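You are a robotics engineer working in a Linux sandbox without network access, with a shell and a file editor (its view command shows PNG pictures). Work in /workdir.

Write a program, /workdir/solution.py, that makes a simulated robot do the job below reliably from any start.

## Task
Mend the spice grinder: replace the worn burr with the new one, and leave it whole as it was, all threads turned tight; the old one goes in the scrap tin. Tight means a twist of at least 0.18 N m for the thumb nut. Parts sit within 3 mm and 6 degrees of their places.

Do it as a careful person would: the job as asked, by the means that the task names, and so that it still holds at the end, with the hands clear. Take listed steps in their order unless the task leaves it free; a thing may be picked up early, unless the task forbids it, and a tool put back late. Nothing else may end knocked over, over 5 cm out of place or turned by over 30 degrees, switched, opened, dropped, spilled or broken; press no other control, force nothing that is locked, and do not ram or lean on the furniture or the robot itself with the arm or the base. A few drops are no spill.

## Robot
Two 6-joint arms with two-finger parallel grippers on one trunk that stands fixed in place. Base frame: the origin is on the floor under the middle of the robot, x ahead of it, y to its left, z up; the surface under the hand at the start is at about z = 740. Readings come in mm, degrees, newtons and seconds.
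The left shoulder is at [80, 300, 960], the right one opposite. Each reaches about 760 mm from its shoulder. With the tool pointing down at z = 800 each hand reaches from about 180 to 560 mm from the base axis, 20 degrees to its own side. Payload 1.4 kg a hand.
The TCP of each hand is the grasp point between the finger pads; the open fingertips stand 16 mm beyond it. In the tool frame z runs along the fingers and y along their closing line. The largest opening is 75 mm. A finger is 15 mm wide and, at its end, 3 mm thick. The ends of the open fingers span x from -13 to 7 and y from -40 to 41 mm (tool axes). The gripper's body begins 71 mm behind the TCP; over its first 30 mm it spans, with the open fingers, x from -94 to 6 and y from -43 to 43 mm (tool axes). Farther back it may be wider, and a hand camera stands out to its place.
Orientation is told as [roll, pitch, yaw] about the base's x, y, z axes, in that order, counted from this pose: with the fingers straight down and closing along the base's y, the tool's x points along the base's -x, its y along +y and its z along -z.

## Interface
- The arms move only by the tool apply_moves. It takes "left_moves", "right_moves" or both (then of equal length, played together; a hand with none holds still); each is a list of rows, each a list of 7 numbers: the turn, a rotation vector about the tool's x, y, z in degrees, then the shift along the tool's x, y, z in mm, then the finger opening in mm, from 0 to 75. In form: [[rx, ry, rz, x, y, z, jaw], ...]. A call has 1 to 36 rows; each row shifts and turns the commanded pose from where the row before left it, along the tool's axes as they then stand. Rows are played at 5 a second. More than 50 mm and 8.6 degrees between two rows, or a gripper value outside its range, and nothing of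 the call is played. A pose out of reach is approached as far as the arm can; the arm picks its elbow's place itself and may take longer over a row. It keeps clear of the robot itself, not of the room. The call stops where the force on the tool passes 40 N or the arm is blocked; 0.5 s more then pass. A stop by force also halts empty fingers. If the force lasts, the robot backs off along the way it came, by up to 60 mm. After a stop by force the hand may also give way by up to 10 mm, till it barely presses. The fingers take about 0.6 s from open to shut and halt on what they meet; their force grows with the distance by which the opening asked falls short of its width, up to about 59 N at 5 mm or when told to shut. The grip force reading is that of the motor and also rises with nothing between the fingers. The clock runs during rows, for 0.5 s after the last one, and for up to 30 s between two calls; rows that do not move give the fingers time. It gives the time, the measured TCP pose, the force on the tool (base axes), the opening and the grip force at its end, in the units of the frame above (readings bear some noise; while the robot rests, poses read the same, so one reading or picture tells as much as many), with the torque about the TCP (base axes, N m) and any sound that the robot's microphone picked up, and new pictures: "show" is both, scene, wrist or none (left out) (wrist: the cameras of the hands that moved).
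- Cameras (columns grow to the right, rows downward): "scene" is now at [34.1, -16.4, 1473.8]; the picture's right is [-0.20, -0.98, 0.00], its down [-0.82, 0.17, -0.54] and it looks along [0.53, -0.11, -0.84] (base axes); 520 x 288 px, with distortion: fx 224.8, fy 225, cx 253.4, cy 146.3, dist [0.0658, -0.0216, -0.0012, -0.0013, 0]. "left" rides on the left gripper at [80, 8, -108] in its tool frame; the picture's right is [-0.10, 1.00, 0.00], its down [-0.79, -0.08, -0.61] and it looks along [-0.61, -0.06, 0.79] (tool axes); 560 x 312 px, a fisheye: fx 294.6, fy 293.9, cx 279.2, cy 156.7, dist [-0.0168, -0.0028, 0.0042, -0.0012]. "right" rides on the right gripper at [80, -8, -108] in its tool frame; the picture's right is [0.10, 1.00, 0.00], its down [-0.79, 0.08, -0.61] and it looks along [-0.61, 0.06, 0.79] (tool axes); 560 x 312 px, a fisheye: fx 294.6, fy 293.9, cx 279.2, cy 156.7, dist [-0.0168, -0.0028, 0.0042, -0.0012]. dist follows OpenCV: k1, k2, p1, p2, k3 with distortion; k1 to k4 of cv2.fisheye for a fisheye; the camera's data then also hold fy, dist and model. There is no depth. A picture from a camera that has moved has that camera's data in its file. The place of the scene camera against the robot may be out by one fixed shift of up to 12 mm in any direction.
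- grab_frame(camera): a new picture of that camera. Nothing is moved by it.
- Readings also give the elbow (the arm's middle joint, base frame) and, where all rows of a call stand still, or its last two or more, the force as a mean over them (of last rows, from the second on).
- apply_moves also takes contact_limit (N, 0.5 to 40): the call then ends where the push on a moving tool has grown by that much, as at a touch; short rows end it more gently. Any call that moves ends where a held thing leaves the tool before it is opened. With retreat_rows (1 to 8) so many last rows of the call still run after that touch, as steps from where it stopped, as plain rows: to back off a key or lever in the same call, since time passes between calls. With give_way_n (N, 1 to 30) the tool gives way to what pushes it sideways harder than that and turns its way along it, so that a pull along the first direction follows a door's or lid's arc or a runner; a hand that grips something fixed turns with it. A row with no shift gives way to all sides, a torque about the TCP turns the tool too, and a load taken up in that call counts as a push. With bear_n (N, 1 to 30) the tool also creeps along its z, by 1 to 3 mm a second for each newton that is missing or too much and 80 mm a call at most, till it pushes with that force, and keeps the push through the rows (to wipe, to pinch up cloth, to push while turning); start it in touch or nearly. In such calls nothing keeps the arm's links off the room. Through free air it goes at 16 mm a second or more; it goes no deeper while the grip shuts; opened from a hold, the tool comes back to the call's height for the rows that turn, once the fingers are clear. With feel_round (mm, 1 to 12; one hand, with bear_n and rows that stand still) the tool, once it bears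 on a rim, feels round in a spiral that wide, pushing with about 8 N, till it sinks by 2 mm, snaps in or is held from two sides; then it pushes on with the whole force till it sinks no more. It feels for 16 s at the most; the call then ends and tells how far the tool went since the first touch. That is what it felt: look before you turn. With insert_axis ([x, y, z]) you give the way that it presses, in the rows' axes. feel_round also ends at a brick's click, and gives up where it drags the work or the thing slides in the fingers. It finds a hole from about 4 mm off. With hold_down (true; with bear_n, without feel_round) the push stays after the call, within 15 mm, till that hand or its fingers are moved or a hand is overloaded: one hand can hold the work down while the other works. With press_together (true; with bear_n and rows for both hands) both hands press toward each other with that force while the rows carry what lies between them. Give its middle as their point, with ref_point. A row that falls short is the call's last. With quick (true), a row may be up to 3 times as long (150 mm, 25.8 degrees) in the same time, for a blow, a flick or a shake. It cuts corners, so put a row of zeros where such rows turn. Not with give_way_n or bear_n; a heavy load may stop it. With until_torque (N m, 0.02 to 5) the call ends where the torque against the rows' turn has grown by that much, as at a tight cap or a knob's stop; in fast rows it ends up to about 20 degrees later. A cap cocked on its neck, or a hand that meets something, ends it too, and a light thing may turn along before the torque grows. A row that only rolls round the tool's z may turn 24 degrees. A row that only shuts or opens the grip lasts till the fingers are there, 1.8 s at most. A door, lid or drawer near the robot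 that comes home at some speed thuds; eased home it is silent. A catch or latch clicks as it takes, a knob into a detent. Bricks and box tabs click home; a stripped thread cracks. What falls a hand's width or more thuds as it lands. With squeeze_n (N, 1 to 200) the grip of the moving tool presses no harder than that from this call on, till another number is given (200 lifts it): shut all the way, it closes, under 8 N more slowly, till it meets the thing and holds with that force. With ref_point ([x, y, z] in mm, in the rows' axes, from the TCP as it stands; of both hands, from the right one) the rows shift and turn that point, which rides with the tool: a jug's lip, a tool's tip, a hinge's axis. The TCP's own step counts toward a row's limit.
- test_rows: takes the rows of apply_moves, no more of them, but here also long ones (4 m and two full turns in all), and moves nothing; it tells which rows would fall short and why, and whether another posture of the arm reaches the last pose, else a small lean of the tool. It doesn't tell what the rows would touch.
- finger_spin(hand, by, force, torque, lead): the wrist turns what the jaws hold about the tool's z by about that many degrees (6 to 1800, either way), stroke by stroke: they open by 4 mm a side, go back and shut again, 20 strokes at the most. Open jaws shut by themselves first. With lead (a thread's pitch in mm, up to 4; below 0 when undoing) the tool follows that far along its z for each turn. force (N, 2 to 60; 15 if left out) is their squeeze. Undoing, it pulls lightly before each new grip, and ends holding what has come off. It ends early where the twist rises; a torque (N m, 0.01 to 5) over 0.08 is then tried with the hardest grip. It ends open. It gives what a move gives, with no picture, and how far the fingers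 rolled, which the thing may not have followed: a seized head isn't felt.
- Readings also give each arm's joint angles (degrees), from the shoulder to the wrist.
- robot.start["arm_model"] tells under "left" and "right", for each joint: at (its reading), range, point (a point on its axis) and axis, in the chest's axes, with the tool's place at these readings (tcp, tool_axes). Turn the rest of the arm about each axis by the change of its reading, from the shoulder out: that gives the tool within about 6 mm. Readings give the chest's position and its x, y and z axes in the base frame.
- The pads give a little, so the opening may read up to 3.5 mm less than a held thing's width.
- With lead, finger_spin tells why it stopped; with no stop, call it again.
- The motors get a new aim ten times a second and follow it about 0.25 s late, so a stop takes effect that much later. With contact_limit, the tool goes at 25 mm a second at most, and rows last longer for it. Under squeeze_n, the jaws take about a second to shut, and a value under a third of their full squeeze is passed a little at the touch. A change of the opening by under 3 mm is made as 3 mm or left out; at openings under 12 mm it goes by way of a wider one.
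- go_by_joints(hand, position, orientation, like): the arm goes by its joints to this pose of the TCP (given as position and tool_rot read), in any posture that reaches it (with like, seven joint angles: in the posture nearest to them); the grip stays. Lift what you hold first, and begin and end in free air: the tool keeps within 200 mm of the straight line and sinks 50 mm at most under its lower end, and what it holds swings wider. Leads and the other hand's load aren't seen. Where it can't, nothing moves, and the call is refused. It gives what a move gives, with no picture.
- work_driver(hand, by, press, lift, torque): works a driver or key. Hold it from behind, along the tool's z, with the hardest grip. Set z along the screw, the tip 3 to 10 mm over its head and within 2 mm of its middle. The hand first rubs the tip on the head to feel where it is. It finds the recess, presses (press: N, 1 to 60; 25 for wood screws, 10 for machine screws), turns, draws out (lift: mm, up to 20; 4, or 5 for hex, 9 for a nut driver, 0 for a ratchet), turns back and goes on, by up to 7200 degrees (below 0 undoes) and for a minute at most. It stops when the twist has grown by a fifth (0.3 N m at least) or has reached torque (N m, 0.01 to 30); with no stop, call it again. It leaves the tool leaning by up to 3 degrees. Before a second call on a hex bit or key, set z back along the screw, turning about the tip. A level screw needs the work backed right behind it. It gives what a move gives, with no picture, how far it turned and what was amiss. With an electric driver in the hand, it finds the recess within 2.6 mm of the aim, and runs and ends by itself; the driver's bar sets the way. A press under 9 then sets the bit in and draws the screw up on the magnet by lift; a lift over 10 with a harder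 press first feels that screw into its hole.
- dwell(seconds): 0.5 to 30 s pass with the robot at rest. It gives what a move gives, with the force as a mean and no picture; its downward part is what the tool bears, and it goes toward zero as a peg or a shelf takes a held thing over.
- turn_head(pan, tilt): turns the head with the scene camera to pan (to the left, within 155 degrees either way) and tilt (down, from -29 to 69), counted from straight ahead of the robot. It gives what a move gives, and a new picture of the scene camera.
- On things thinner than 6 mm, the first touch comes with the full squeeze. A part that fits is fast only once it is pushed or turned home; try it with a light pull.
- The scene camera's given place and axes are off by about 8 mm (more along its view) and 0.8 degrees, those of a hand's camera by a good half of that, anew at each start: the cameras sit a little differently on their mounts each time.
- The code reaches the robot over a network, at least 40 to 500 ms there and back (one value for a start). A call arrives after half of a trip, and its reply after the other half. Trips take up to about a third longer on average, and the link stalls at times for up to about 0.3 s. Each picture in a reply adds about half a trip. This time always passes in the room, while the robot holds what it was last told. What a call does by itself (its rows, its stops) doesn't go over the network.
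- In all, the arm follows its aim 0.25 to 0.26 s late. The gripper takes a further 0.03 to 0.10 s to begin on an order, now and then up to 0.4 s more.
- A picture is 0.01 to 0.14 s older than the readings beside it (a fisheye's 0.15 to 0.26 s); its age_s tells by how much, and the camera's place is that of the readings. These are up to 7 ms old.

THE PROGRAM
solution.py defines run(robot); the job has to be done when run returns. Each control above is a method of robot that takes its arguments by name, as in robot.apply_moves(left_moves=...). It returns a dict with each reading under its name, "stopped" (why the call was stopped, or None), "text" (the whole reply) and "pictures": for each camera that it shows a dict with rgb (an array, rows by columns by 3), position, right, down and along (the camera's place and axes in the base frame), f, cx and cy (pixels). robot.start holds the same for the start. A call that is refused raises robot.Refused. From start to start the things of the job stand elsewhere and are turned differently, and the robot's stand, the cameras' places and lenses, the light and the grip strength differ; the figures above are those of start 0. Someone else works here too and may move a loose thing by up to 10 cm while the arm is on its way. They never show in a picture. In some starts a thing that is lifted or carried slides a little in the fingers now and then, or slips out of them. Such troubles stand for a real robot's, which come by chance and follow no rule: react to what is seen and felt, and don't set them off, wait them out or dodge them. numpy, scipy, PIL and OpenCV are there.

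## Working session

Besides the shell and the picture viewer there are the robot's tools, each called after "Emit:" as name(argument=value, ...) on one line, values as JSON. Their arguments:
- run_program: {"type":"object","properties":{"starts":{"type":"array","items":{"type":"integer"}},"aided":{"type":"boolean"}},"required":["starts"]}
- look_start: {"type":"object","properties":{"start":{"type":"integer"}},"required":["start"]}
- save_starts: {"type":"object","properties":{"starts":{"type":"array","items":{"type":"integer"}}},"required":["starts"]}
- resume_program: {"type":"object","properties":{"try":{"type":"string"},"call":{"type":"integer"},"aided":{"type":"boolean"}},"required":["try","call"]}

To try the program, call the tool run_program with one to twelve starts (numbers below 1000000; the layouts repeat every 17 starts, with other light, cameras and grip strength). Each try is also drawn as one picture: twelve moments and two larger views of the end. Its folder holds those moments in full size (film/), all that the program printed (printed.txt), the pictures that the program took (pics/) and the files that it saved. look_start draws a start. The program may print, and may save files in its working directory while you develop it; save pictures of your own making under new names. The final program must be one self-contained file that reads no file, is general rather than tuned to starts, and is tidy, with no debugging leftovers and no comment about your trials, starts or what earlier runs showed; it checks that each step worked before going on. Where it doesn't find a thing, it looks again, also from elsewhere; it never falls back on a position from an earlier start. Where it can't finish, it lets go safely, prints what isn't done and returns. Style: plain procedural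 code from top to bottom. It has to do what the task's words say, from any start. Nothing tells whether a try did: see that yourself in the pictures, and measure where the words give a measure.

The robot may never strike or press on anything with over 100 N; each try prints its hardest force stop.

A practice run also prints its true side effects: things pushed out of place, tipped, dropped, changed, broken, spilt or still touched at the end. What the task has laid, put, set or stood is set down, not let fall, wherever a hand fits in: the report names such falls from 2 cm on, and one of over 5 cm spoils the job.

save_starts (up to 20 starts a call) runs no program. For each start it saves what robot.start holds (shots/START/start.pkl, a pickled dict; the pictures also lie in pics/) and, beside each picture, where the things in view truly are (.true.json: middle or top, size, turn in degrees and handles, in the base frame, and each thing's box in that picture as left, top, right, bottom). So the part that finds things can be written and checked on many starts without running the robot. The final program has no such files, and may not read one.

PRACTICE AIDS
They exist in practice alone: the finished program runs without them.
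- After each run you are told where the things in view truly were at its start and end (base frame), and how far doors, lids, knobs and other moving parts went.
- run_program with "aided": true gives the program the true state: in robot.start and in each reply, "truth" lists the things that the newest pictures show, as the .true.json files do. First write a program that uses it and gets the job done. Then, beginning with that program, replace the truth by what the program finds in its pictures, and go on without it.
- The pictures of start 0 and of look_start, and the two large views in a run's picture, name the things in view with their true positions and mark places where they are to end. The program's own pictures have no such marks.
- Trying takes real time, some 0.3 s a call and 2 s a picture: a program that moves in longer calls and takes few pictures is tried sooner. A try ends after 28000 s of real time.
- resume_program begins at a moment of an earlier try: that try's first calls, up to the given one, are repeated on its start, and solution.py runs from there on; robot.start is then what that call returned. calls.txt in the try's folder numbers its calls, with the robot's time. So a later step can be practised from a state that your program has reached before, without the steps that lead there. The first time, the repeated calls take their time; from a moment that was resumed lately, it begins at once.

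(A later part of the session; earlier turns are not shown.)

View /tmp/m1.png

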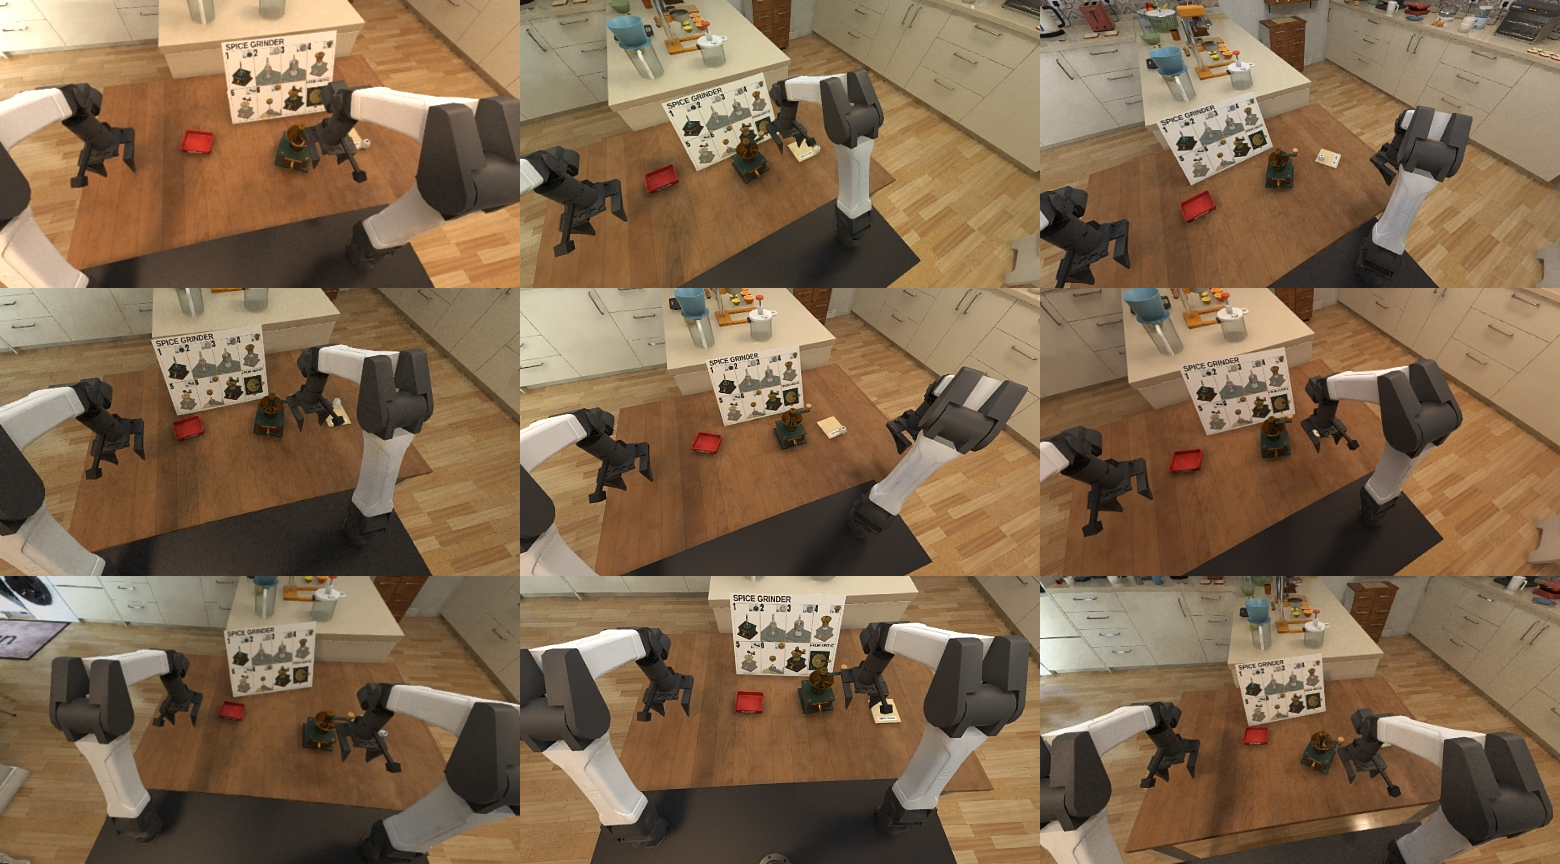

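View /tmp/m2.png

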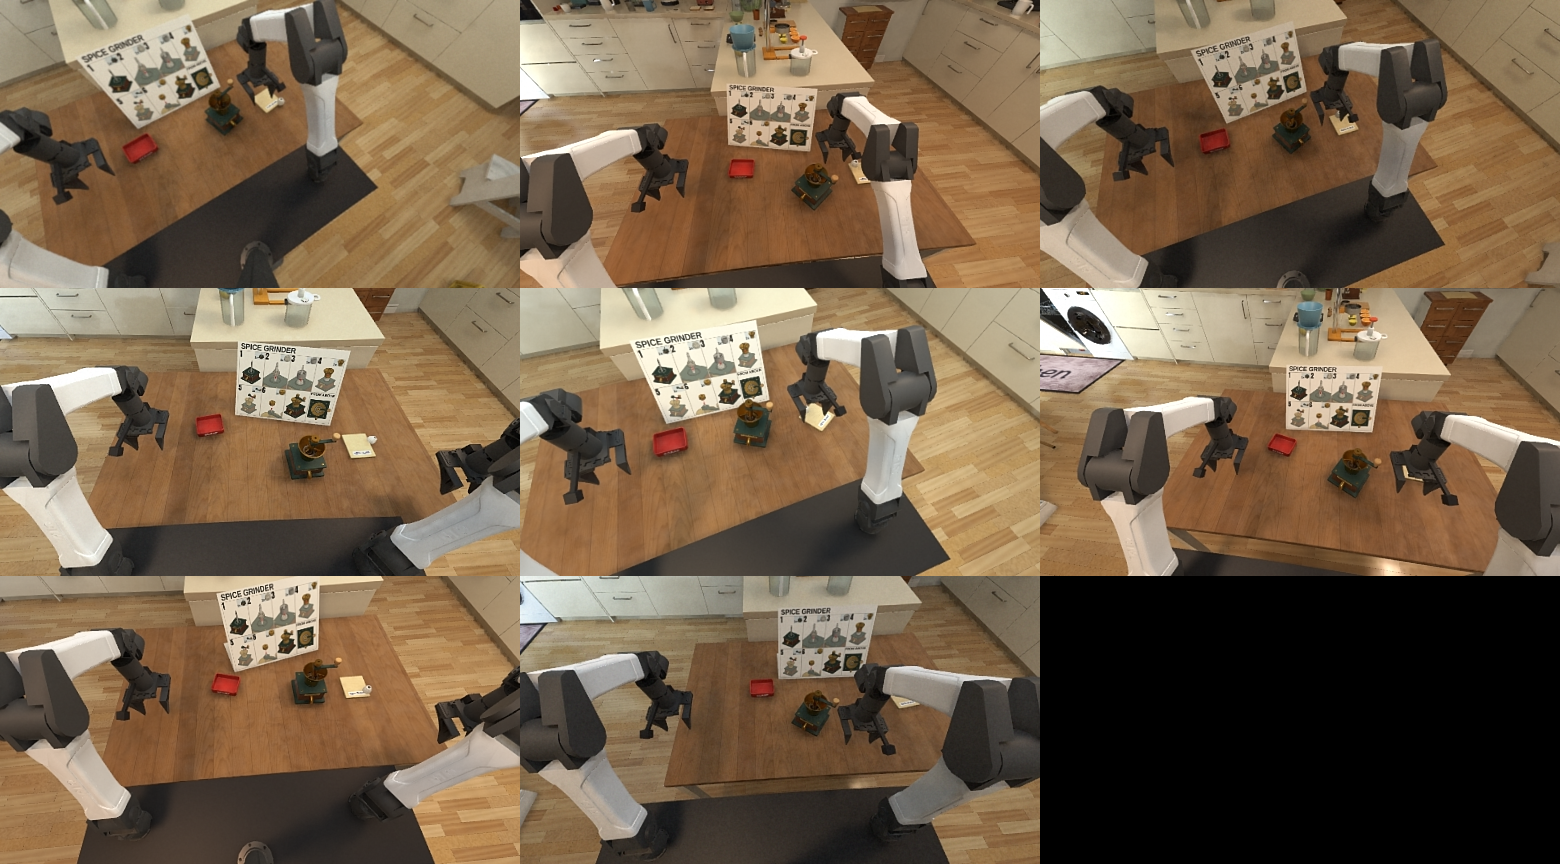

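```bash
cd /workdir; python3 -c "
import json,pickle
for i in range(17):
    for c in ['scene','right','left']:
        t=json.load(open(f'shots/{i}/pics/000_{c}.true.json'))['things']
        for x in t:
            if c=='scene' and x['name'] in ('new burr','spares board'): print(i,x)
            if c!='scene' and 'leaflet' in x['name']: print(i,c,x['centre'],x['yaw'])
"
python3 -c "
import cv2,numpy as np
ims=[cv2.imread(f'/workdir/shots/{i}/pics/000_right.png')[::-1,::-1] for i in range(17)]
ims.append(ims[0]*0)
cv2.imwrite('/tmp/m1.png',np.vstack([np.hstack(ims[i*3:i*3+3]) for i in range(3)]))
cv2.imwrite('/tmp/m2.png',np.vstack([np.hstack(ims[i*3:i*3+3]) for i in range(3,6)]))
"
```

```text
0 {'name': 'new burr', 'centre': [411.0, -535.0, 762.0], 'size': [33.0, 33.0, 24.0], 'yaw': -35.0, 'tilt': 0, 'foot_top_z': [750.0, 774.0], 'box': [360, 139, 370, 149]}
0 {'name': 'spares board', 'centre': [454.0, -485.0, 745.0], 'size': [100.0, 110.0, 10.0], 'yaw': -86.0, 'tilt': 0, 'foot_top_z': [740.0, 750.0], 'box': [348, 128, 363, 149]}
0 right [708.0, -267.0, 873.0] -91.0
0 left [708.0, -267.0, 873.0] -91.0
1 {'name': 'new burr', 'centre': [415.0, -471.0, 758.0], 'size': [33.0, 33.0, 24.0], 'yaw': 100.0, 'tilt': 27, 'foot_top_z': [739.0, 777.0], 'box': [293, 145, 300, 153]}
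1 {'name': 'spares board', 'centre': [450.0, -410.0, 745.0], 'size': [100.0, 110.0, 10.0], 'yaw': -90.0, 'tilt': 0, 'foot_top_z': [740.0, 750.0], 'box': [267, 138, 297, 162]}
1 right [670.0, -147.0, 873.0] -86.0
1 left [670.0, -147.0, 873.0] -86.0
2 {'name': 'new burr', 'centre': [534.0, -492.0, 762.0], 'size': [33.0, 33.0, 24.0], 'yaw': 124.0, 'tilt': 0, 'foot_top_z': [750.0, 774.0], 'box': [278, 154, 285, 161]}
2 {'name': 'spares board', 'centre': [521.0, -528.0, 745.0], 'size': [100.0, 110.0, 10.0], 'yaw': -55.0, 'tilt': 0, 'foot_top_z': [740.0, 750.0], 'box': [275, 149, 301, 169]}
3 {'name': 'new burr', 'centre': [570.0, -520.0, 758.0], 'size': [33.0, 33.0, 24.0], 'yaw': 38.0, 'tilt': 28, 'foot_top_z': [737.0, 780.0], 'box': [333, 110, 340, 117]}
3 {'name': 'spares board', 'centre': [507.0, -487.0, 745.0], 'size': [100.0, 110.0, 10.0], 'yaw': -93.0, 'tilt': 0, 'foot_top_z': [740.0, 750.0], 'box': [325, 116, 351, 140]}
4 {'name': 'new burr', 'centre': [438.0, -514.0, 762.0], 'size': [33.0, 33.0, 24.0], 'yaw': -134.0, 'tilt': 0, 'foot_top_z': [750.0, 774.0], 'box': [319, 138, 326, 145]}
4 {'name': 'spares board', 'centre': [478.0, -481.0, 745.0], 'size': [100.0, 110.0, 10.0], 'yaw': -85.0, 'tilt': 0, 'foot_top_z': [740.0, 750.0], 'box': [297, 128, 327, 151]}
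5 {'name': 'new burr', 'centre': [449.0, -442.0, 762.0], 'size': [33.0, 33.0, 24.0], 'yaw': 66.0, 'tilt': 0, 'foot_top_z': [750.0, 774.0]}
5 {'name': 'spares board', 'centre': [467.0, -397.0, 745.0], 'size': [100.0, 110.0, 10.0], 'yaw': -117.0, 'tilt': 0, 'foot_top_z': [740.0, 750.0], 'box': [273, 141, 293, 150]}
5 right [726.0, -134.0, 873.0] -99.0
5 left [726.0, -134.0, 873.0] -99.0
6 {'name': 'new burr', 'centre': [491.0, -510.0, 759.0], 'size': [33.0, 33.0, 24.0], 'yaw': -104.0, 'tilt': 31, 'foot_top_z': [737.0, 781.0], 'box': [378, 154, 387, 161]}
6 {'name': 'spares board', 'centre': [526.0, -445.0, 745.0], 'size': [100.0, 110.0, 10.0], 'yaw': -57.0, 'tilt': 0, 'foot_top_z': [740.0, 750.0]}
7 {'name': 'new burr', 'centre': [515.0, -443.0, 758.0], 'size': [33.0, 33.0, 24.0], 'yaw': -38.0, 'tilt': 27, 'foot_top_z': [737.0, 779.0]}
7 {'name': 'spares board', 'centre': [450.0, -460.0, 745.0], 'size': [100.0, 110.0, 10.0], 'yaw': -90.0, 'tilt': 0, 'foot_top_z': [740.0, 750.0], 'box': [347, 123, 382, 148]}
7 right [748.0, -83.0, 873.0] -95.0
7 left [748.0, -83.0, 873.0] -95.0
8 {'name': 'new burr', 'centre': [600.0, -541.0, 762.0], 'size': [33.0, 33.0, 24.0], 'yaw': 40.0, 'tilt': 0, 'foot_top_z': [750.0, 774.0]}
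8 {'name': 'spares board', 'centre': [550.0, -510.0, 745.0], 'size': [100.0, 110.0, 10.0], 'yaw': -90.0, 'tilt': 0, 'foot_top_z': [740.0, 750.0], 'box': [340, 167, 351, 172]}
9 {'name': 'new burr', 'centre': [424.0, -426.0, 762.0], 'size': [33.0, 33.0, 24.0], 'yaw': 46.0, 'tilt': 0, 'foot_top_z': [750.0, 774.0], 'box': [277, 98, 285, 105]}
9 {'name': 'spares board', 'centre': [471.0, -379.0, 745.0], 'size': [100.0, 110.0, 10.0], 'yaw': -82.0, 'tilt': 0, 'foot_top_z': [740.0, 750.0], 'box': [255, 88, 278, 113]}
10 {'name': 'new burr', 'centre': [550.0, -437.0, 762.0], 'size': [33.0, 33.0, 24.0], 'yaw': 15.0, 'tilt': 0, 'foot_top_z': [750.0, 774.0], 'box': [330, 160, 339, 167]}
10 {'name': 'spares board', 'centre': [506.0, -463.0, 745.0], 'size': [100.0, 110.0, 10.0], 'yaw': -89.0, 'tilt': 0, 'foot_top_z': [740.0, 750.0], 'box': [328, 162, 350, 185]}
10 right [791.0, -68.0, 873.0] -102.0
10 left [791.0, -68.0, 873.0] -102.0
11 {'name': 'new burr', 'centre': [494.0, -405.0, 762.0], 'size': [33.0, 33.0, 24.0], 'yaw': 71.0, 'tilt': 0, 'foot_top_z': [750.0, 774.0], 'box': [295, 111, 299, 118]}
11 {'name': 'spares board', 'centre': [450.0, -410.0, 745.0], 'size': [100.0, 110.0, 10.0], 'yaw': -90.0, 'tilt': 0, 'foot_top_z': [740.0, 750.0], 'box': [289, 113, 319, 136]}
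11 right [746.0, -96.0, 873.0] -80.0
11 left [746.0, -96.0, 873.0] -80.0
12 {'name': 'new burr', 'centre': [478.0, -521.0, 758.0], 'size': [33.0, 33.0, 24.0], 'yaw': -25.0, 'tilt': 27, 'foot_top_z': [737.0, 779.0], 'box': [366, 148, 376, 156]}
12 {'name': 'spares board', 'centre': [458.0, -461.0, 745.0], 'size': [100.0, 110.0, 10.0], 'yaw': -87.0, 'tilt': 0, 'foot_top_z': [740.0, 750.0], 'box': [341, 145, 376, 171]}
13 {'name': 'new burr', 'centre': [514.0, -342.0, 762.0], 'size': [33.0, 33.0, 24.0], 'yaw': 115.0, 'tilt': 0, 'foot_top_z': [750.0, 774.0], 'box': [284, 118, 289, 126]}
13 {'name': 'spares board', 'centre': [473.0, -375.0, 745.0], 'size': [100.0, 110.0, 10.0], 'yaw': -58.0, 'tilt': 0, 'foot_top_z': [740.0, 750.0], 'box': [279, 115, 315, 144]}
13 right [730.0, -20.0, 873.0] -93.0
13 left [730.0, -20.0, 873.0] -93.0
14 {'name': 'new burr', 'centre': [559.0, -442.0, 762.0], 'size': [33.0, 33.0, 24.0], 'yaw': 9.0, 'tilt': 0, 'foot_top_z': [750.0, 774.0]}
14 {'name': 'spares board', 'centre': [575.0, -412.0, 745.0], 'size': [100.0, 110.0, 10.0], 'yaw': -97.0, 'tilt': 0, 'foot_top_z': [740.0, 750.0], 'box': [362, 177, 384, 195]}
15 {'name': 'new burr', 'centre': [506.0, -516.0, 762.0], 'size': [33.0, 33.0, 24.0], 'yaw': 64.0, 'tilt': 0, 'foot_top_z': [750.0, 774.0], 'box': [362, 109, 371, 118]}
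15 {'name': 'spares board', 'centre': [533.0, -476.0, 745.0], 'size': [100.0, 110.0, 10.0], 'yaw': -90.0, 'tilt': 0, 'foot_top_z': [740.0, 750.0], 'box': [339, 99, 370, 123]}
16 {'name': 'new burr', 'centre': [583.0, -660.0, 762.0], 'size': [33.0, 33.0, 24.0], 'yaw': 162.0, 'tilt': 0, 'foot_top_z': [750.0, 774.0]}
16 {'name': 'spares board', 'centre': [574.0, -627.0, 745.0], 'size': [100.0, 110.0, 10.0], 'yaw': -81.0, 'tilt': 0, 'foot_top_z': [740.0, 750.0], 'box': [370, 119, 400, 133]}
```

View /tmp/m1.png

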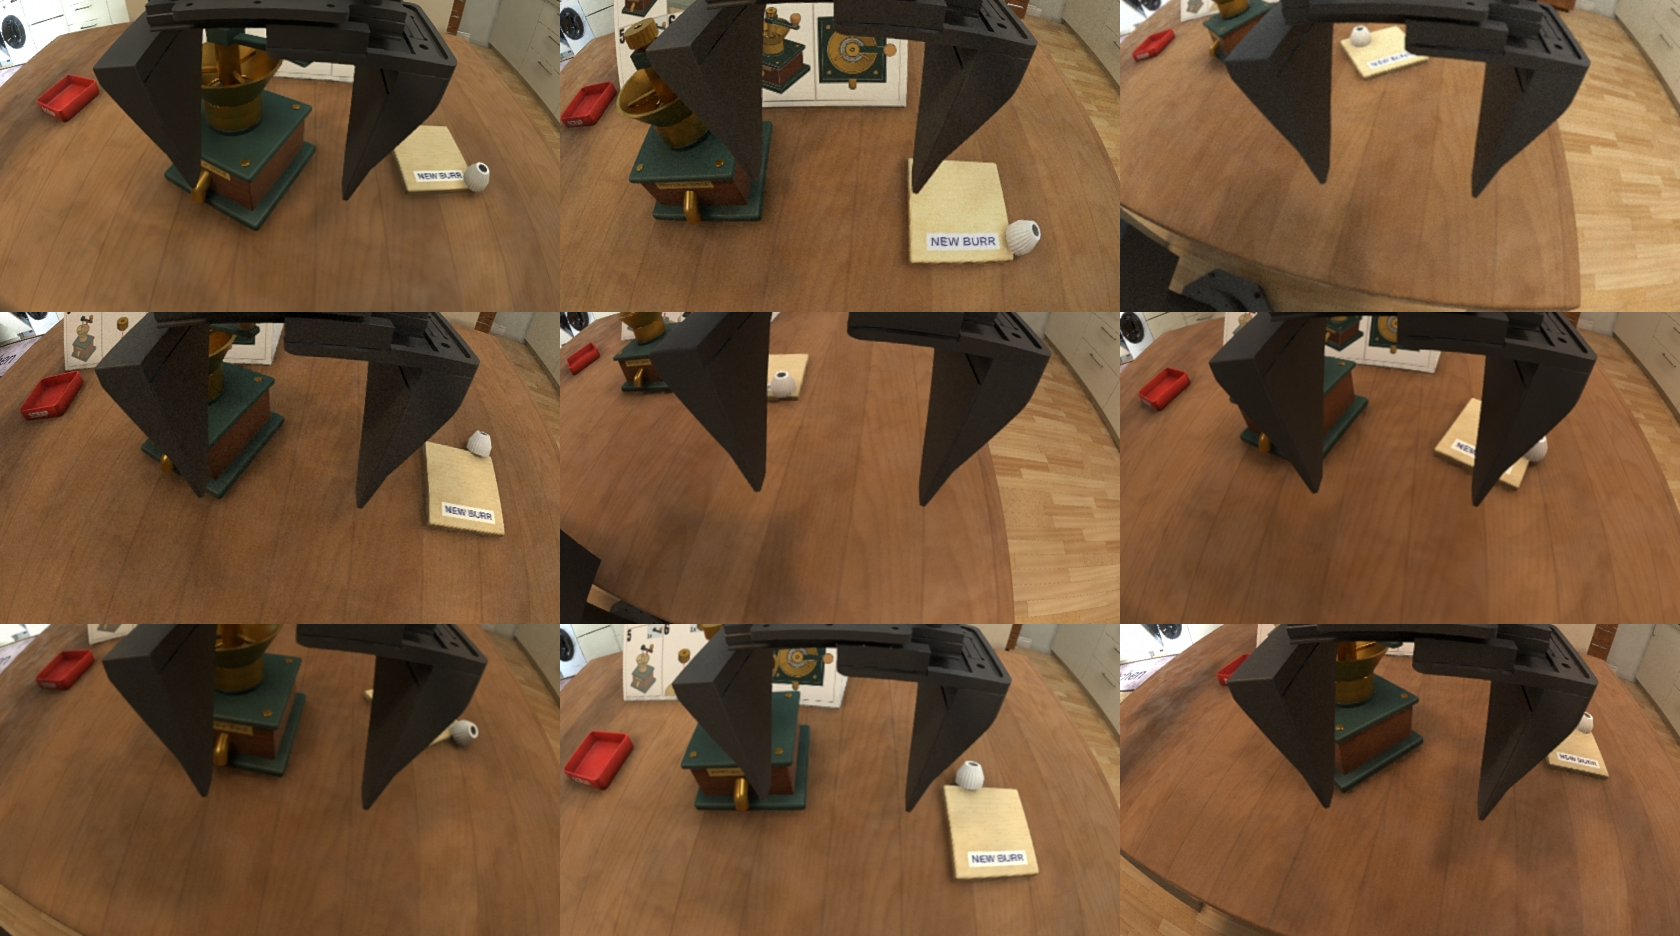

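View /tmp/m2.png

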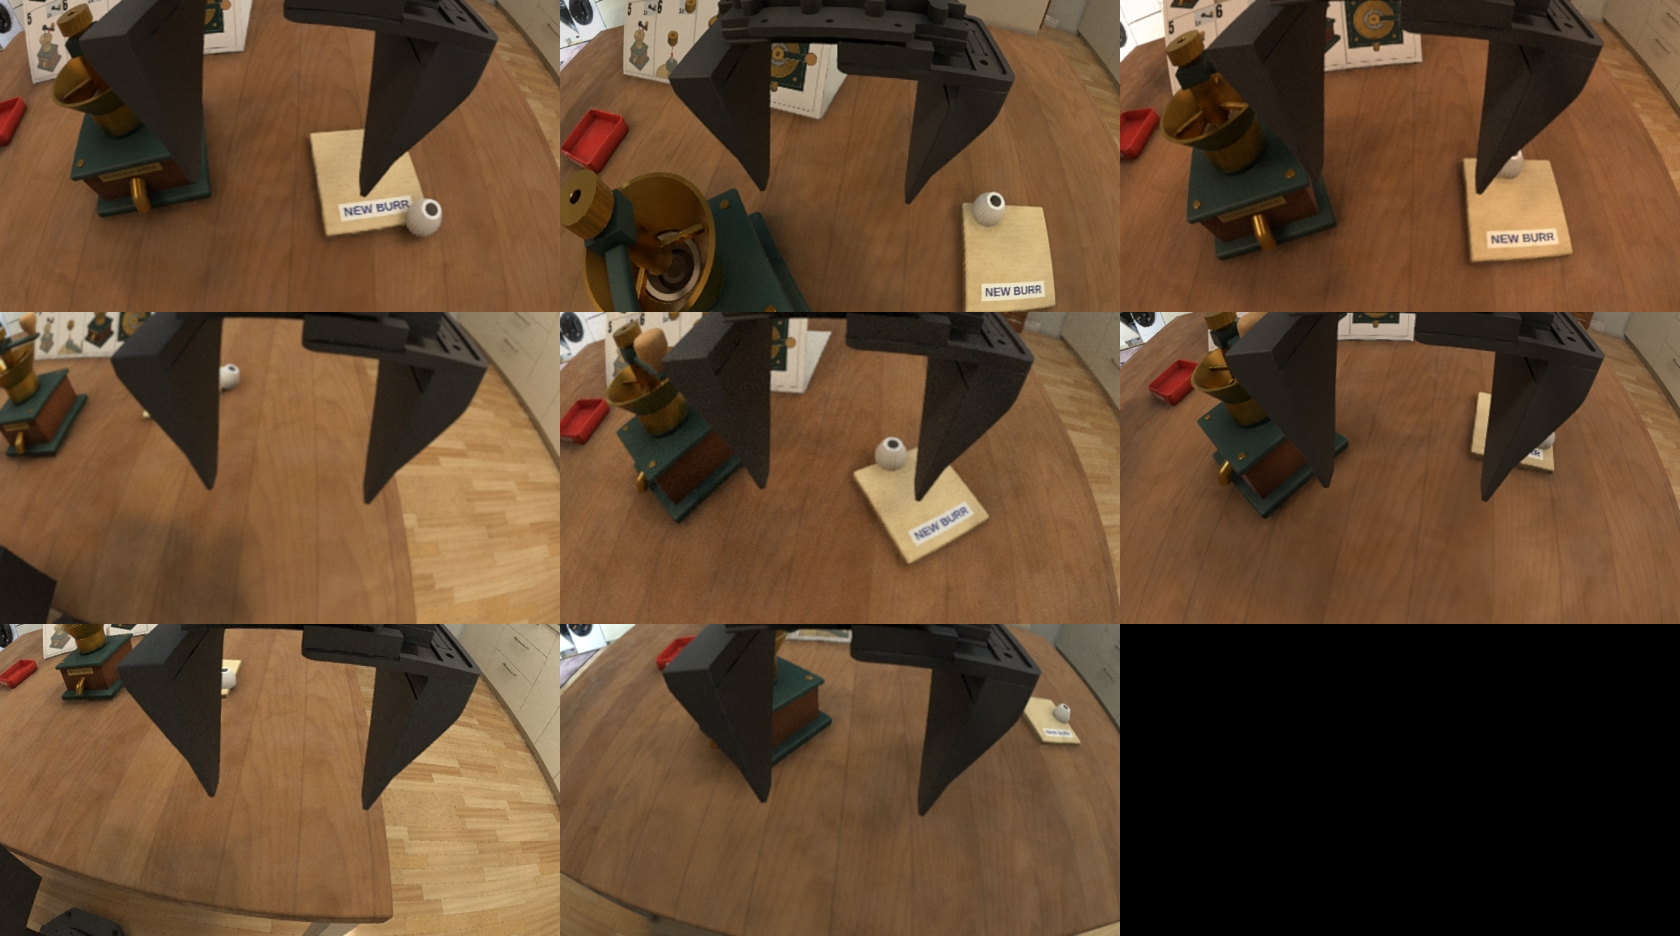

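```bash
mkdir -p /workdir/dev && cd /workdir && python3 -c "
import pickle,numpy as np
from scipy.spatial.transform import Rotation as Ro
R0=np.diag([-1.,1,-1])
for i in range(17):
    s=pickle.load(open(f'shots/{i}/start.pkl','rb'))
    R=Ro.from_euler('xyz',s['right_tool_rot'],degrees=True).as_matrix()@R0
    p=s['pictures']['right']
    print(i,np.round(R.T@(p['position']-s['right_position']),1),np.round(R.T@p['along'],3),np.round(R.T@p['right'],3),p['f'],p['cx'],p['cy'],p['dist'],s['right_tool_rot'])
"
cat > dev/lib0.py <<'EOF'
import numpy as np, cv2, pickle, os, sys, time
from scipy.spatial.transform import Rotation as Ro
R0=np.diag([-1.,1,-1])
def rot(r,p,y): return Ro.from_euler('xyz',[r,p,y],degrees=True).as_matrix()@R0
def pose(s,h): return np.array(s[h+'_position'],float), rot(*s[h+'_tool_rot'])
def rows_between(p0,Ra,p1,Rb,jaw,step=30,astep=7,nmin=1):
    rv=Ro.from_matrix(Ra.T@Rb).as_rotvec(degrees=True)
    n=max(nmin,int(np.ceil(max(np.linalg.norm(p1-p0)/step,np.linalg.norm(rv)/astep))))
    rows=[];R=Ra
    for i in range(n):
        d=R.T@(p1-p0)/n
        rows.append([*(rv/n),*d,jaw]); R=R@Ro.from_rotvec(rv/n,degrees=True).as_matrix()
    return [[float(x) for x in r] for r in rows]
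class S: pass
G=S()
def init(robot):
    G.robot=robot; G.s=robot.start; G.n=0
def brief(s,h):
    return f"t={s['t']} p={s[h+'_position']} r={s[h+'_tool_rot']} F={s[h+'_contact_force']} T={s[h+'_ft_torque']} w={s[h+'_grip_width']} gf={s[h+'_finger_force']} stop={s['stopped']}"
def go(h,p,R,jaw=75,show=None,step=30,astep=7,**kw):
    p0,Ra=pose(G.s,h)
    rows=rows_between(p0,Ra,np.array(p,float),R,jaw,step,astep)
    while rows:
        k=dict(kw)
        if show and len(rows)<=36: k['show']=show
        G.s=G.robot.apply_moves(**{h+'_moves':rows[:36]},**k); rows=rows[36:]
        if G.s['stopped']: break
    print('go',h,np.round(p,1),brief(G.s,h))
    return G.s
def snap(cam,name=None):
    s=G.robot.grab_frame(camera=cam)
    return s
EOF
cat > dev/e1.py <<'EOF'
def run(robot):
    init(robot)
    print(os.getcwd(), os.listdir('.'), os.path.exists('/workdir/dev'), sys.version, cv2.__version__)
    print([a for a in dir(robot) if not a.startswith('_')])
    # leaflet
    for y,z,x in [(130,1000,560),(30,1000,560),(130,900,520),(30,900,520)]:
        s=go('left',[x,y,z],rot(0,-25,0),75,show='wrist')
    print(s['text']); print(s.keys())
    go('left',[400,250,1000],rot(0,0,0),75)
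    go('right',[400,-300,1000],rot(0,0,0),75,show='both')
    for y,z,x in [(-100,1020,560),(-180,1020,560)]:
        s=go('right',[x,y,z],rot(0,-25,0),75,show='wrist')
    g=np.array([493,-112,0])
    for d,z,r in [(0,1000,(0,0,0)),(0,960,(0,0,0)),(30,960,(0,0,0)),(50,980,(0,0,0)),(40,980,(0,20,0))]:
        s=go('right',g+[d,0,z],rot(*r),75,show='wrist')
    for i in range(3):
        s=robot.apply_moves(right_moves=[[0,0,0,0,0,0,75]]); print(brief(s,'right'))
    s=robot.grab_frame(camera='right'); print(s.keys(), s['text'])
EOF
cat dev/lib0.py dev/e1.py > solution.py
```

```text
0 [  79.8   -7.8 -108.3] [-0.609  0.059  0.791] [0.097 0.995 0.001] 294.6 279.2 156.7 [-0.0168 -0.0028  0.0042 -0.0012] [-0.3, 1.2, 0.3]
1 [  79.6   -8.1 -108.4] [-0.61   0.059  0.791] [ 0.095  0.995 -0.001] 294.6 279.2 156.7 [-0.0168 -0.0028  0.0042 -0.0012] [-0.7, -0.2, 0.3]
2 [  79.8   -7.9 -108.4] [-0.609  0.059  0.791] [ 0.096  0.995 -0.001] 294.6 279.2 156.7 [-0.0168 -0.0028  0.0042 -0.0012] [0.2, 0.4, -0.6]
3 [  79.7   -7.8 -108.2] [-0.609  0.059  0.791] [0.098 0.995 0.   ] 294.6 279.2 156.7 [-0.0168 -0.0028  0.0042 -0.0012] [-0.7, -0.2, 1.0]
4 [  79.9   -8.  -108.9] [-0.609  0.061  0.791] [ 0.099  0.995 -0.   ] 294.6 279.2 156.7 [-0.0168 -0.0028  0.0042 -0.0012] [0.1, 0.2, -0.6]
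5 [  79.8   -7.8 -108.2] [-0.611  0.057  0.79 ] [0.097 0.995 0.003] 294.6 279.2 156.7 [-0.0168 -0.0028  0.0042 -0.0012] [-0.6, -0.2, 0.1]
6 [  79.9   -7.6 -108.3] [-0.609  0.06   0.791] [0.098 0.995 0.   ] 294.6 279.2 156.7 [-0.0168 -0.0028  0.0042 -0.0012] [-0.5, -0.2, 0.4]
7 [  79.5   -7.6 -107.5] [-0.608  0.061  0.791] [ 0.099  0.995 -0.   ] 294.6 279.2 156.7 [-0.0168 -0.0028  0.0042 -0.0012] [0.4, -0.1, 0.4]
8 [  79.6   -8.  -108.5] [-0.609  0.06   0.791] [ 0.098  0.995 -0.   ] 294.6 279.2 156.7 [-0.0168 -0.0028  0.0042 -0.0012] [-0.6, -0.1, 0.5]
9 [  79.4   -8.1 -108.6] [-0.608  0.059  0.792] [0.097 0.995 0.001] 294.6 279.2 156.7 [-0.0168 -0.0028  0.0042 -0.0012] [-0.6, -0.1, 0.2]
10 [  79.8   -7.5 -108.6] [-0.61   0.059  0.79 ] [ 0.097  0.995 -0.   ] 294.6 279.2 156.7 [-0.0168 -0.0028  0.0042 -0.0012] [-0.6, -0.1, 0.8]
11 [  79.8   -7.7 -108.3] [-0.61  0.06  0.79] [0.098 0.995 0.   ] 294.6 279.2 156.7 [-0.0168 -0.0028  0.0042 -0.0012] [0.6, 0.0, 0.2]
12 [  79.8   -7.7 -108.4] [-0.61   0.059  0.79 ] [0.098 0.995 0.001] 294.6 279.2 156.7 [-0.0168 -0.0028  0.0042 -0.0012] [-0.8, -0.1, -0.7]
13 [  79.7   -7.7 -108.3] [-0.609  0.06   0.791] [0.099 0.995 0.   ] 294.6 279.2 156.7 [-0.0168 -0.0028  0.0042 -0.0012] [-0.7, 0.0, 0.3]
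14 [  79.7   -7.5 -109. ] [-0.609  0.06   0.791] [ 0.097  0.995 -0.001] 294.6 279.2 156.7 [-0.0168 -0.0028  0.0042 -0.0012] [-0.7, -0.1, 0.9]
15 [  79.6   -7.6 -108.4] [-0.608  0.06   0.792] [ 0.097  0.995 -0.002] 294.6 279.2 156.7 [-0.0168 -0.0028  0.0042 -0.0012] [-1.0, -0.2, -0.9]
16 [  79.8   -8.3 -108.4] [-0.609  0.06   0.79 ] [0.099 0.995 0.   ] 294.6 279.2 156.7 [-0.0168 -0.0028  0.0042 -0.0012] [0.4, -0.2, 0.3]
```

Emit:
run_program(starts=[13], aided=true)

```text
start 13: the program ran to its end; ended at 21 s after 17 calls; force stops 0; side effects: none; picture: runs/002_start13/film.png
truly, at the start (base frame, mm): spice grinder base middle [488.0, -109.0, 828.0], turned -121.0 degrees; new burr middle [514.0, -342.0, 762.0], turned 115.0 degrees; grinding ring middle [493.0, -112.0, 827.0], turned -121.0 degrees; brass hopper middle [493.0, -112.0, 855.0], turned -121.0 degrees; grinder crank middle [476.0, -142.0, 910.0], turned -121.0 degrees; thumb nut middle [493.0, -112.0, 914.0], turned -121.0 degrees; worn burr middle [493.0, -112.0, 824.0], turned -121.0 degrees; scrap tin top [549.0, 186.0, 744.0], turned -92.0 degrees; spares board middle [473.0, -375.0, 745.0], turned -58.0 degrees; scrap tin middle [549.0, 186.0, 754.0], turned -92.0 degrees; spice grinder leaflet middle [730.0, -20.0, 873.0], turned -93.0 degrees
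truly, at the end (base frame, mm): spice grinder base middle [488.0, -109.0, 828.0], turned -121.0 degrees; new burr middle [514.0, -342.0, 762.0], turned 115.0 degrees; grinding ring middle [493.0, -112.0, 827.0], turned -121.0 degrees; brass hopper middle [493.0, -112.0, 855.0], turned -121.0 degrees; grinder crank middle [476.0, -142.0, 910.0], turned -121.0 degrees; thumb nut middle [493.0, -112.0, 914.0], turned -121.0 degrees; worn burr middle [493.0, -112.0, 824.0], turned -121.0 degrees; scrap tin top [549.0, 186.0, 744.0], turned -92.0 degrees; scrap tin middle [549.0, 186.0, 754.0], turned -92.0 degrees; spice grinder leaflet middle [730.0, -20.0, 873.0], turned -93.0 degrees; spares board middle [473.0, -375.0, 745.0], turned -58.0 degrees
finger_force: 0.1
right_joint angles: [-0.4, 26.8, 0.0, 93.6, 59.6, 90.7, -0.7]
right_elbow: [199.0, -301.0, 1195.8]
left joints allow a turn about the tool's z of: [150.0, -90.0]
chest position: [-0.0, -0.1, 960.0]
chest axes: [[1.0, 0.0, 0.0], [0.0, 1.0, 0.0], [0.0, 0.0, 1.0]]
head pan, tilt: [-20.6, 57.7]
dict_keys(['stopped', 'text', 't', 'left_position', 'left_tool_rot', 'left_contact_force', 'left_ft_torque', 'left_grip_width', 'left_finger_force', 'left_joint angles', 'left_elbow', 'right_position', 'right_tool_rot', 'right_contact_force', 'right_ft_torque', 'right_grip_width', 'right_finger_force', 'right_joint angles', 'right_elbow', "left joints allow a turn about the tool's z of", 'chest position', 'chest axes', 'head pan, tilt', 'truth', 'pictures'])
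go left [ 400  250 1000] t=9.3 p=[399.1, 248.0, 993.9] r=[2.4, 0.9, 1.7] F=[2.8, 0.2, 0.7] T=[0.06, -0.08, 0.05] w=75.0 gf=0.1 stop=None
go right [ 400 -300 1000] t=10.7 p=[406.6, -303.9, 992.3] r=[-0.6, -0.8, 0.2] F=[0.1, -0.5, -2.0] T=[-0.06, -0.04, 0.04] w=75.0 gf=0.1 stop=None
go right [ 560 -100 1020] t=12.5 p=[496.0, -171.0, 1021.5] r=[1.5, -16.5, 0.3] F=[-6.7, -2.8, -4.2] T=[0.06, -0.05, 0.08] w=75.0 gf=0.0 stop=None
go right [ 560 -180 1020] t=13.6 p=[525.6, -171.7, 1018.5] r=[1.1, -20.7, -0.6] F=[-5.0, -1.6, -2.0] T=[0.07, -0.08, -0.06] w=75.0 gf=0.0 stop=None
go right [ 493 -112 1000] t=14.6 p=[522.7, -172.7, 1005.2] r=[0.3, -18.4, -0.4] F=[1.1, 1.1, 0.5] T=[0.05, 0.04, -0.04] w=75.0 gf=0.0 stop=None
go right [ 493 -112  960] t=15.5 p=[521.6, -171.6, 999.5] r=[0.1, -17.6, -0.2] F=[-2.2, -0.2, -3.5] T=[0.05, -0.02, 0.0] w=75.0 gf=0.0 stop=None
go right [ 523 -112  960] t=16.4 p=[522.8, -170.5, 1002.1] r=[0.2, -18.2, -0.2] F=[-2.8, -1.4, -2.3] T=[0.09, -0.07, 0.01] w=75.0 gf=0.0 stop=None
go right [ 543 -112  980] t=17.2 p=[521.0, -170.9, 998.3] r=[0.0, -17.4, -0.1] F=[6.2, 1.4, 2.2] T=[0.02, 0.04, 0.02] w=75.0 gf=0.0 stop=None
go right [ 533 -112  980] t=18.1 p=[519.6, -171.1, 993.0] r=[-0.2, -16.6, -0.1] F=[-0.8, -0.1, -2.2] T=[0.05, 0.02, 0.05] w=75.0 gf=0.0 stop=None
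t=18.9 p=[521.6, -170.8, 996.5] r=[0.0, -17.4, -0.1] F=[-2.0, -1.2, -2.4] T=[0.03, -0.03, 0.03] w=75.0 gf=0.0 stop=None
t=19.7 p=[521.6, -170.8, 996.6] r=[0.0, -17.4, -0.2] F=[-1.8, -1.0, -2.0] T=[0.02, -0.02, 0.07] w=75.0 gf=0.0 stop=None
t=20.5 p=[521.7, -170.8, 996.7] r=[0.0, -17.4, -0.2] F=[-1.6, -0.9, -3.0] T=[0.06, -0.05, 0.03] w=75.0 gf=0.1 stop=None
dict_keys(['stopped', 'text', 'taken', 'truth', 'pictures']) taken
```

```bash
cd /workdir/runs/002_start13; ls . pics film; head -40 printed.txt; cat calls.txt | cut -c1-250
```

```text
.:
calls.txt
film
film.png
pics
printed.txt
solution.py

film:
00_0s.png
01_0s.png
02_6s.png
03_6s.png
04_6s.png
05_11s.png
06_11s.png
07_16s.png
08_16s.png
09_16s.png
10_21s.png
11_21s.png

pics:
000_left.json
000_left.png
000_right.json
000_right.png
000_scene.json
000_scene.png
001_left.json
001_left.png
002_left.json
002_left.png
003_left.json
003_left.png
004_left.json
004_left.png
007_right.json
007_right.png
007_scene.json
007_scene.png
008_right.json
008_right.png
009_right.json
009_right.png
010_right.json
010_right.png
011_right.json
011_right.png
012_right.json
012_right.png
014_right.json
014_right.png
015_right.json
015_right.png
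019_right.json
019_right.png
/workdir/runs/002_start13 ['.link', 'solution.py', 'printed.txt', 'pics'] True 3.13.15 (main, Aug  5 2026, 12:25:43) [GCC 15.3.0] 4.12.0
['Refused', 'start']
go left [ 560  130 1000] t=2.5 p=[550.0, 141.0, 992.9] r=[-0.6, -24.0, -0.6] F=[0.3, 0.3, 0.7] T=[-0.03, -0.02, -0.08] w=75.0 gf=0.0 stop=None
go left [ 560   30 1000] t=3.5 p=[551.0, 140.1, 1002.5] r=[-1.1, -25.4, -0.1] F=[-0.8, 2.1, 1.5] T=[-0.03, -0.04, -0.06] w=75.0 gf=0.0 stop=None
go left [520 130 900] t=5.0 p=[502.4, 134.9, 879.2] r=[2.1, -19.8, -1.0] F=[4.0, -1.0, 0.4] T=[-0.01, 0.13, -0.04] w=75.0 gf=0.0 stop=None
go left [520  30 900] t=6.4 p=[531.4, 23.7, 922.2] r=[-2.9, -29.4, 0.8] F=[-7.2, 3.9, -1.7] T=[-0.03, -0.06, -0.08] w=75.0 gf=0.1 stop=None
t: 6.4
left_position: [531.4, 23.7, 922.2]
left_tool_rot: [-2.9, -29.4, 0.8]
left_contact_force: [-7.2, 3.9, -1.7]
left_ft_torque: [-0.03, -0.06, -0.08]
left_grip_width: 75.0
left_finger_force: 0.1
left_joint angles: [32.1, 49.5, 0.0, 48.9, 54.8, 103.0, 29.0]
left_elbow: [247.0, 183.0, 1131.0]
right_position: [396.4, -305.3, 883.2]
right_tool_rot: [-0.7, 0.0, 0.3]
right_contact_force: [0.3, -0.4, -0.1]
right_ft_torque: [-0.04, 0.01, 0.02]
right_grip_width: 75.0
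right_finger_force: 0.1
right_joint angles: [-0.4, 26.8, 0.0, 93.6, 59.6, 90.7, -0.7]
right_elbow: [199.0, -301.0, 1195.8]
left joints allow a turn about the tool's z of: [150.0, -90.0]
chest position: [-0.0, -0.1, 960.0]
chest axes: [[1.0, 0.0, 0.0], [0.0, 1.0, 0.0], [0.0, 0.0, 1.0]]
head pan, tilt: [-20.6, 57.7]
dict_keys(['stopped', 'text', 't', 'left_position', 'left_tool_rot', 'left_contact_force', 'left_ft_torque', 'left_grip_width', 'left_finger_force', 'left_joint angles', 'left_elbow', 'right_position', 'right_tool_rot', 'right_contact_force', 'right_ft_torque', 'right_grip_width', 'right_finger_force', 'right_joint angles', 'right_elbow', "left joints allow a turn about the tool's z of", 'chest position', 'chest axes', 'head pan, tilt', 'truth', 'pictures'])
go left [ 400  250 1000] t=9.3 p=[399.1, 248.0, 993.9] r=[2.4, 0.9, 1.7] F=[2.8, 0.2, 0.7] T=[0.06, -0.08, 0.05] w=75.0 gf=0.1 stop=None
go right [ 400 -300 1000] t=10.7 p=[406.6, -303.9, 992.3] r=[-0.6, -0.8, 0.2] F=[0.1, -0.5, -2.0] T=[-0.06, -0.04, 0.04] w=75.0 gf=0.1 stop=None
go right [ 560 -100 1020] t=12.5 p=[496.0, -171.0, 1021.5] r=[1.5, -16.5, 0.3] F=[-6.7, -2.8, -4.2] T=[0.06, -0.05, 0.08] w=75.0 gf=0.0 stop=None
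go right [ 560 -180 1020] t=13.6 p=[525.6, -171.7, 1018.5] r=[1.1, -20.7, -0.6] F=[-5.0, -1.6, -2.0] T=[0.07, -0.08, -0.06] w=75.0 gf=0.0 stop=None
go right [ 493 -112 1000] t=14.6 p=[522.7, -172.7, 1005.2] r=[0.3, -18.4, -0.4] F=[1.1, 1.1, 0.5] T=[0.05, 0.04, -0.04] w=75.0 gf=0.0 stop=None
go right [ 493 -112  960] t=15.5 p=[521.6, -171.6, 999.5] r=[0.1, -17.6, -0.2] F=[-2.2, -0.2, -3.5] T=[0.05, -0.02, 0.0] w=75.0 gf=0.0 stop=None
go right [ 523 -112  960] t=16.4 p=[522.8, -170.5, 1002.1] r=[0.2, -18.2, -0.2] F=[-2.8, -1.4, -2.3] T=[0.09, -0.07, 0.01] w=75.0 gf=0.0 stop=None
go right [ 543 -112  980] t=17.2 p=[521.0, -170.9, 998.3] r=[0.0, -17.4, -0.1] F=[6.2, 1.4, 2.2] T=[0.02, 0.04, 0.02] w=75.0 gf=0.0 stop=None
go right [ 533 -112  980] t=18.1 p=[519.6, -171.1, 993.0] r=[-0.2, -16.6, -0.1] F=[-0.8, -0.1, -2.2] T=[0.05, 0.02, 0.05] w=75.0 gf=0.0 stop=None
t=18.9 p=[521.6, -170.8, 996.5] r=[0.0, -17.4, -0.1] F=[-2.0, -1.2, -2.4] T=[0.03, -0.03, 0.03] w=75.0 gf=0.0 stop=None
t=19.7 p=[521.6, -170.8, 996.6] r=[0.0, -17.4, -0.2] F=[-1.8, -1.0, -2.0] T=[0.02, -0.02, 0.07] w=75.0 gf=0.0 stop=None
t=20.5 p=[521.7, -170.8, 996.7] r=[0.0, -17.4, -0.2] F=[-1.6, -0.9, -3.0] T=[0.06, -0.05, 0.03] w=75.0 gf=0.1 stop=None
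1 2.5 s apply_moves
2 3.5 s apply_moves
3 5.0 s apply_moves
4 6.4 s apply_moves
5 9.3 s apply_moves
6 10.7 s apply_moves
7 12.5 s apply_moves
8 13.6 s apply_moves
9 14.6 s apply_moves
10 15.5 s apply_moves
11 16.4 s apply_moves
12 17.2 s apply_moves
13 18.1 s apply_moves
14 18.9 s apply_moves
15 19.7 s apply_moves
16 20.5 s apply_moves
17 20.6 s grab_frame
```

View /workdir/runs/002_start13/film.png

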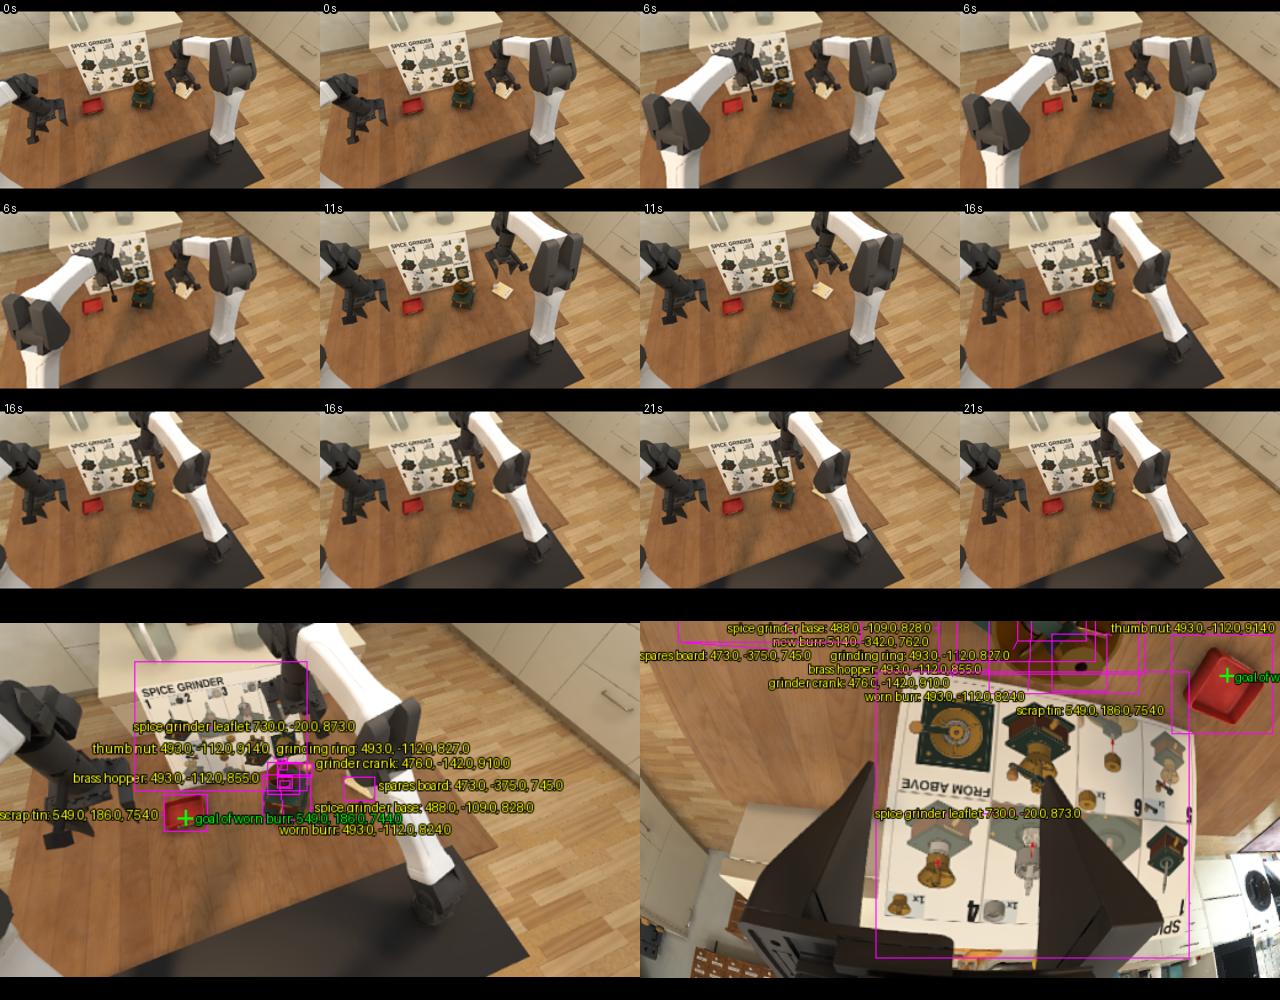

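```bash
cd /workdir; cat > dev/mos.py <<'EOF'
import sys,cv2,numpy as np
# usage: mos.py out cols scale files...
out=sys.argv[1];cols=int(sys.argv[2]);sc=float(sys.argv[3])
ims=[]
for f in sys.argv[4:]:
    im=cv2.imread(f)
    if im is None: continue
    if f.endswith(('_left.png','_right.png')): im=im[::-1,::-1]
    im=cv2.resize(im,None,fx=sc,fy=sc,interpolation=cv2.INTER_CUBIC)
    cv2.putText(im,f.split('/')[-1][:-4],(3,14),cv2.FONT_HERSHEY_SIMPLEX,.5,(0,255,255),1)
    ims.append(im)
H=max(i.shape[0] for i in ims);W=max(i.shape[1] for i in ims)
ims=[cv2.copyMakeBorder(i,0,H-i.shape[0],0,W-i.shape[1],cv2.BORDER_CONSTANT) for i in ims]
while len(ims)%cols: ims.append(ims[0]*0)
cv2.imwrite(out,np.vstack([np.hstack(ims[i:i+cols]) for i in range(0,len(ims),cols)]))
EOF
cd runs/002_start13/pics; python3 /workdir/dev/mos.py /tmp/m1.png 2 1.7 001_left.png 003_left.png 004_left.png 008_right.png 009_right.png 015_right.png
```

```text
(no output)
```

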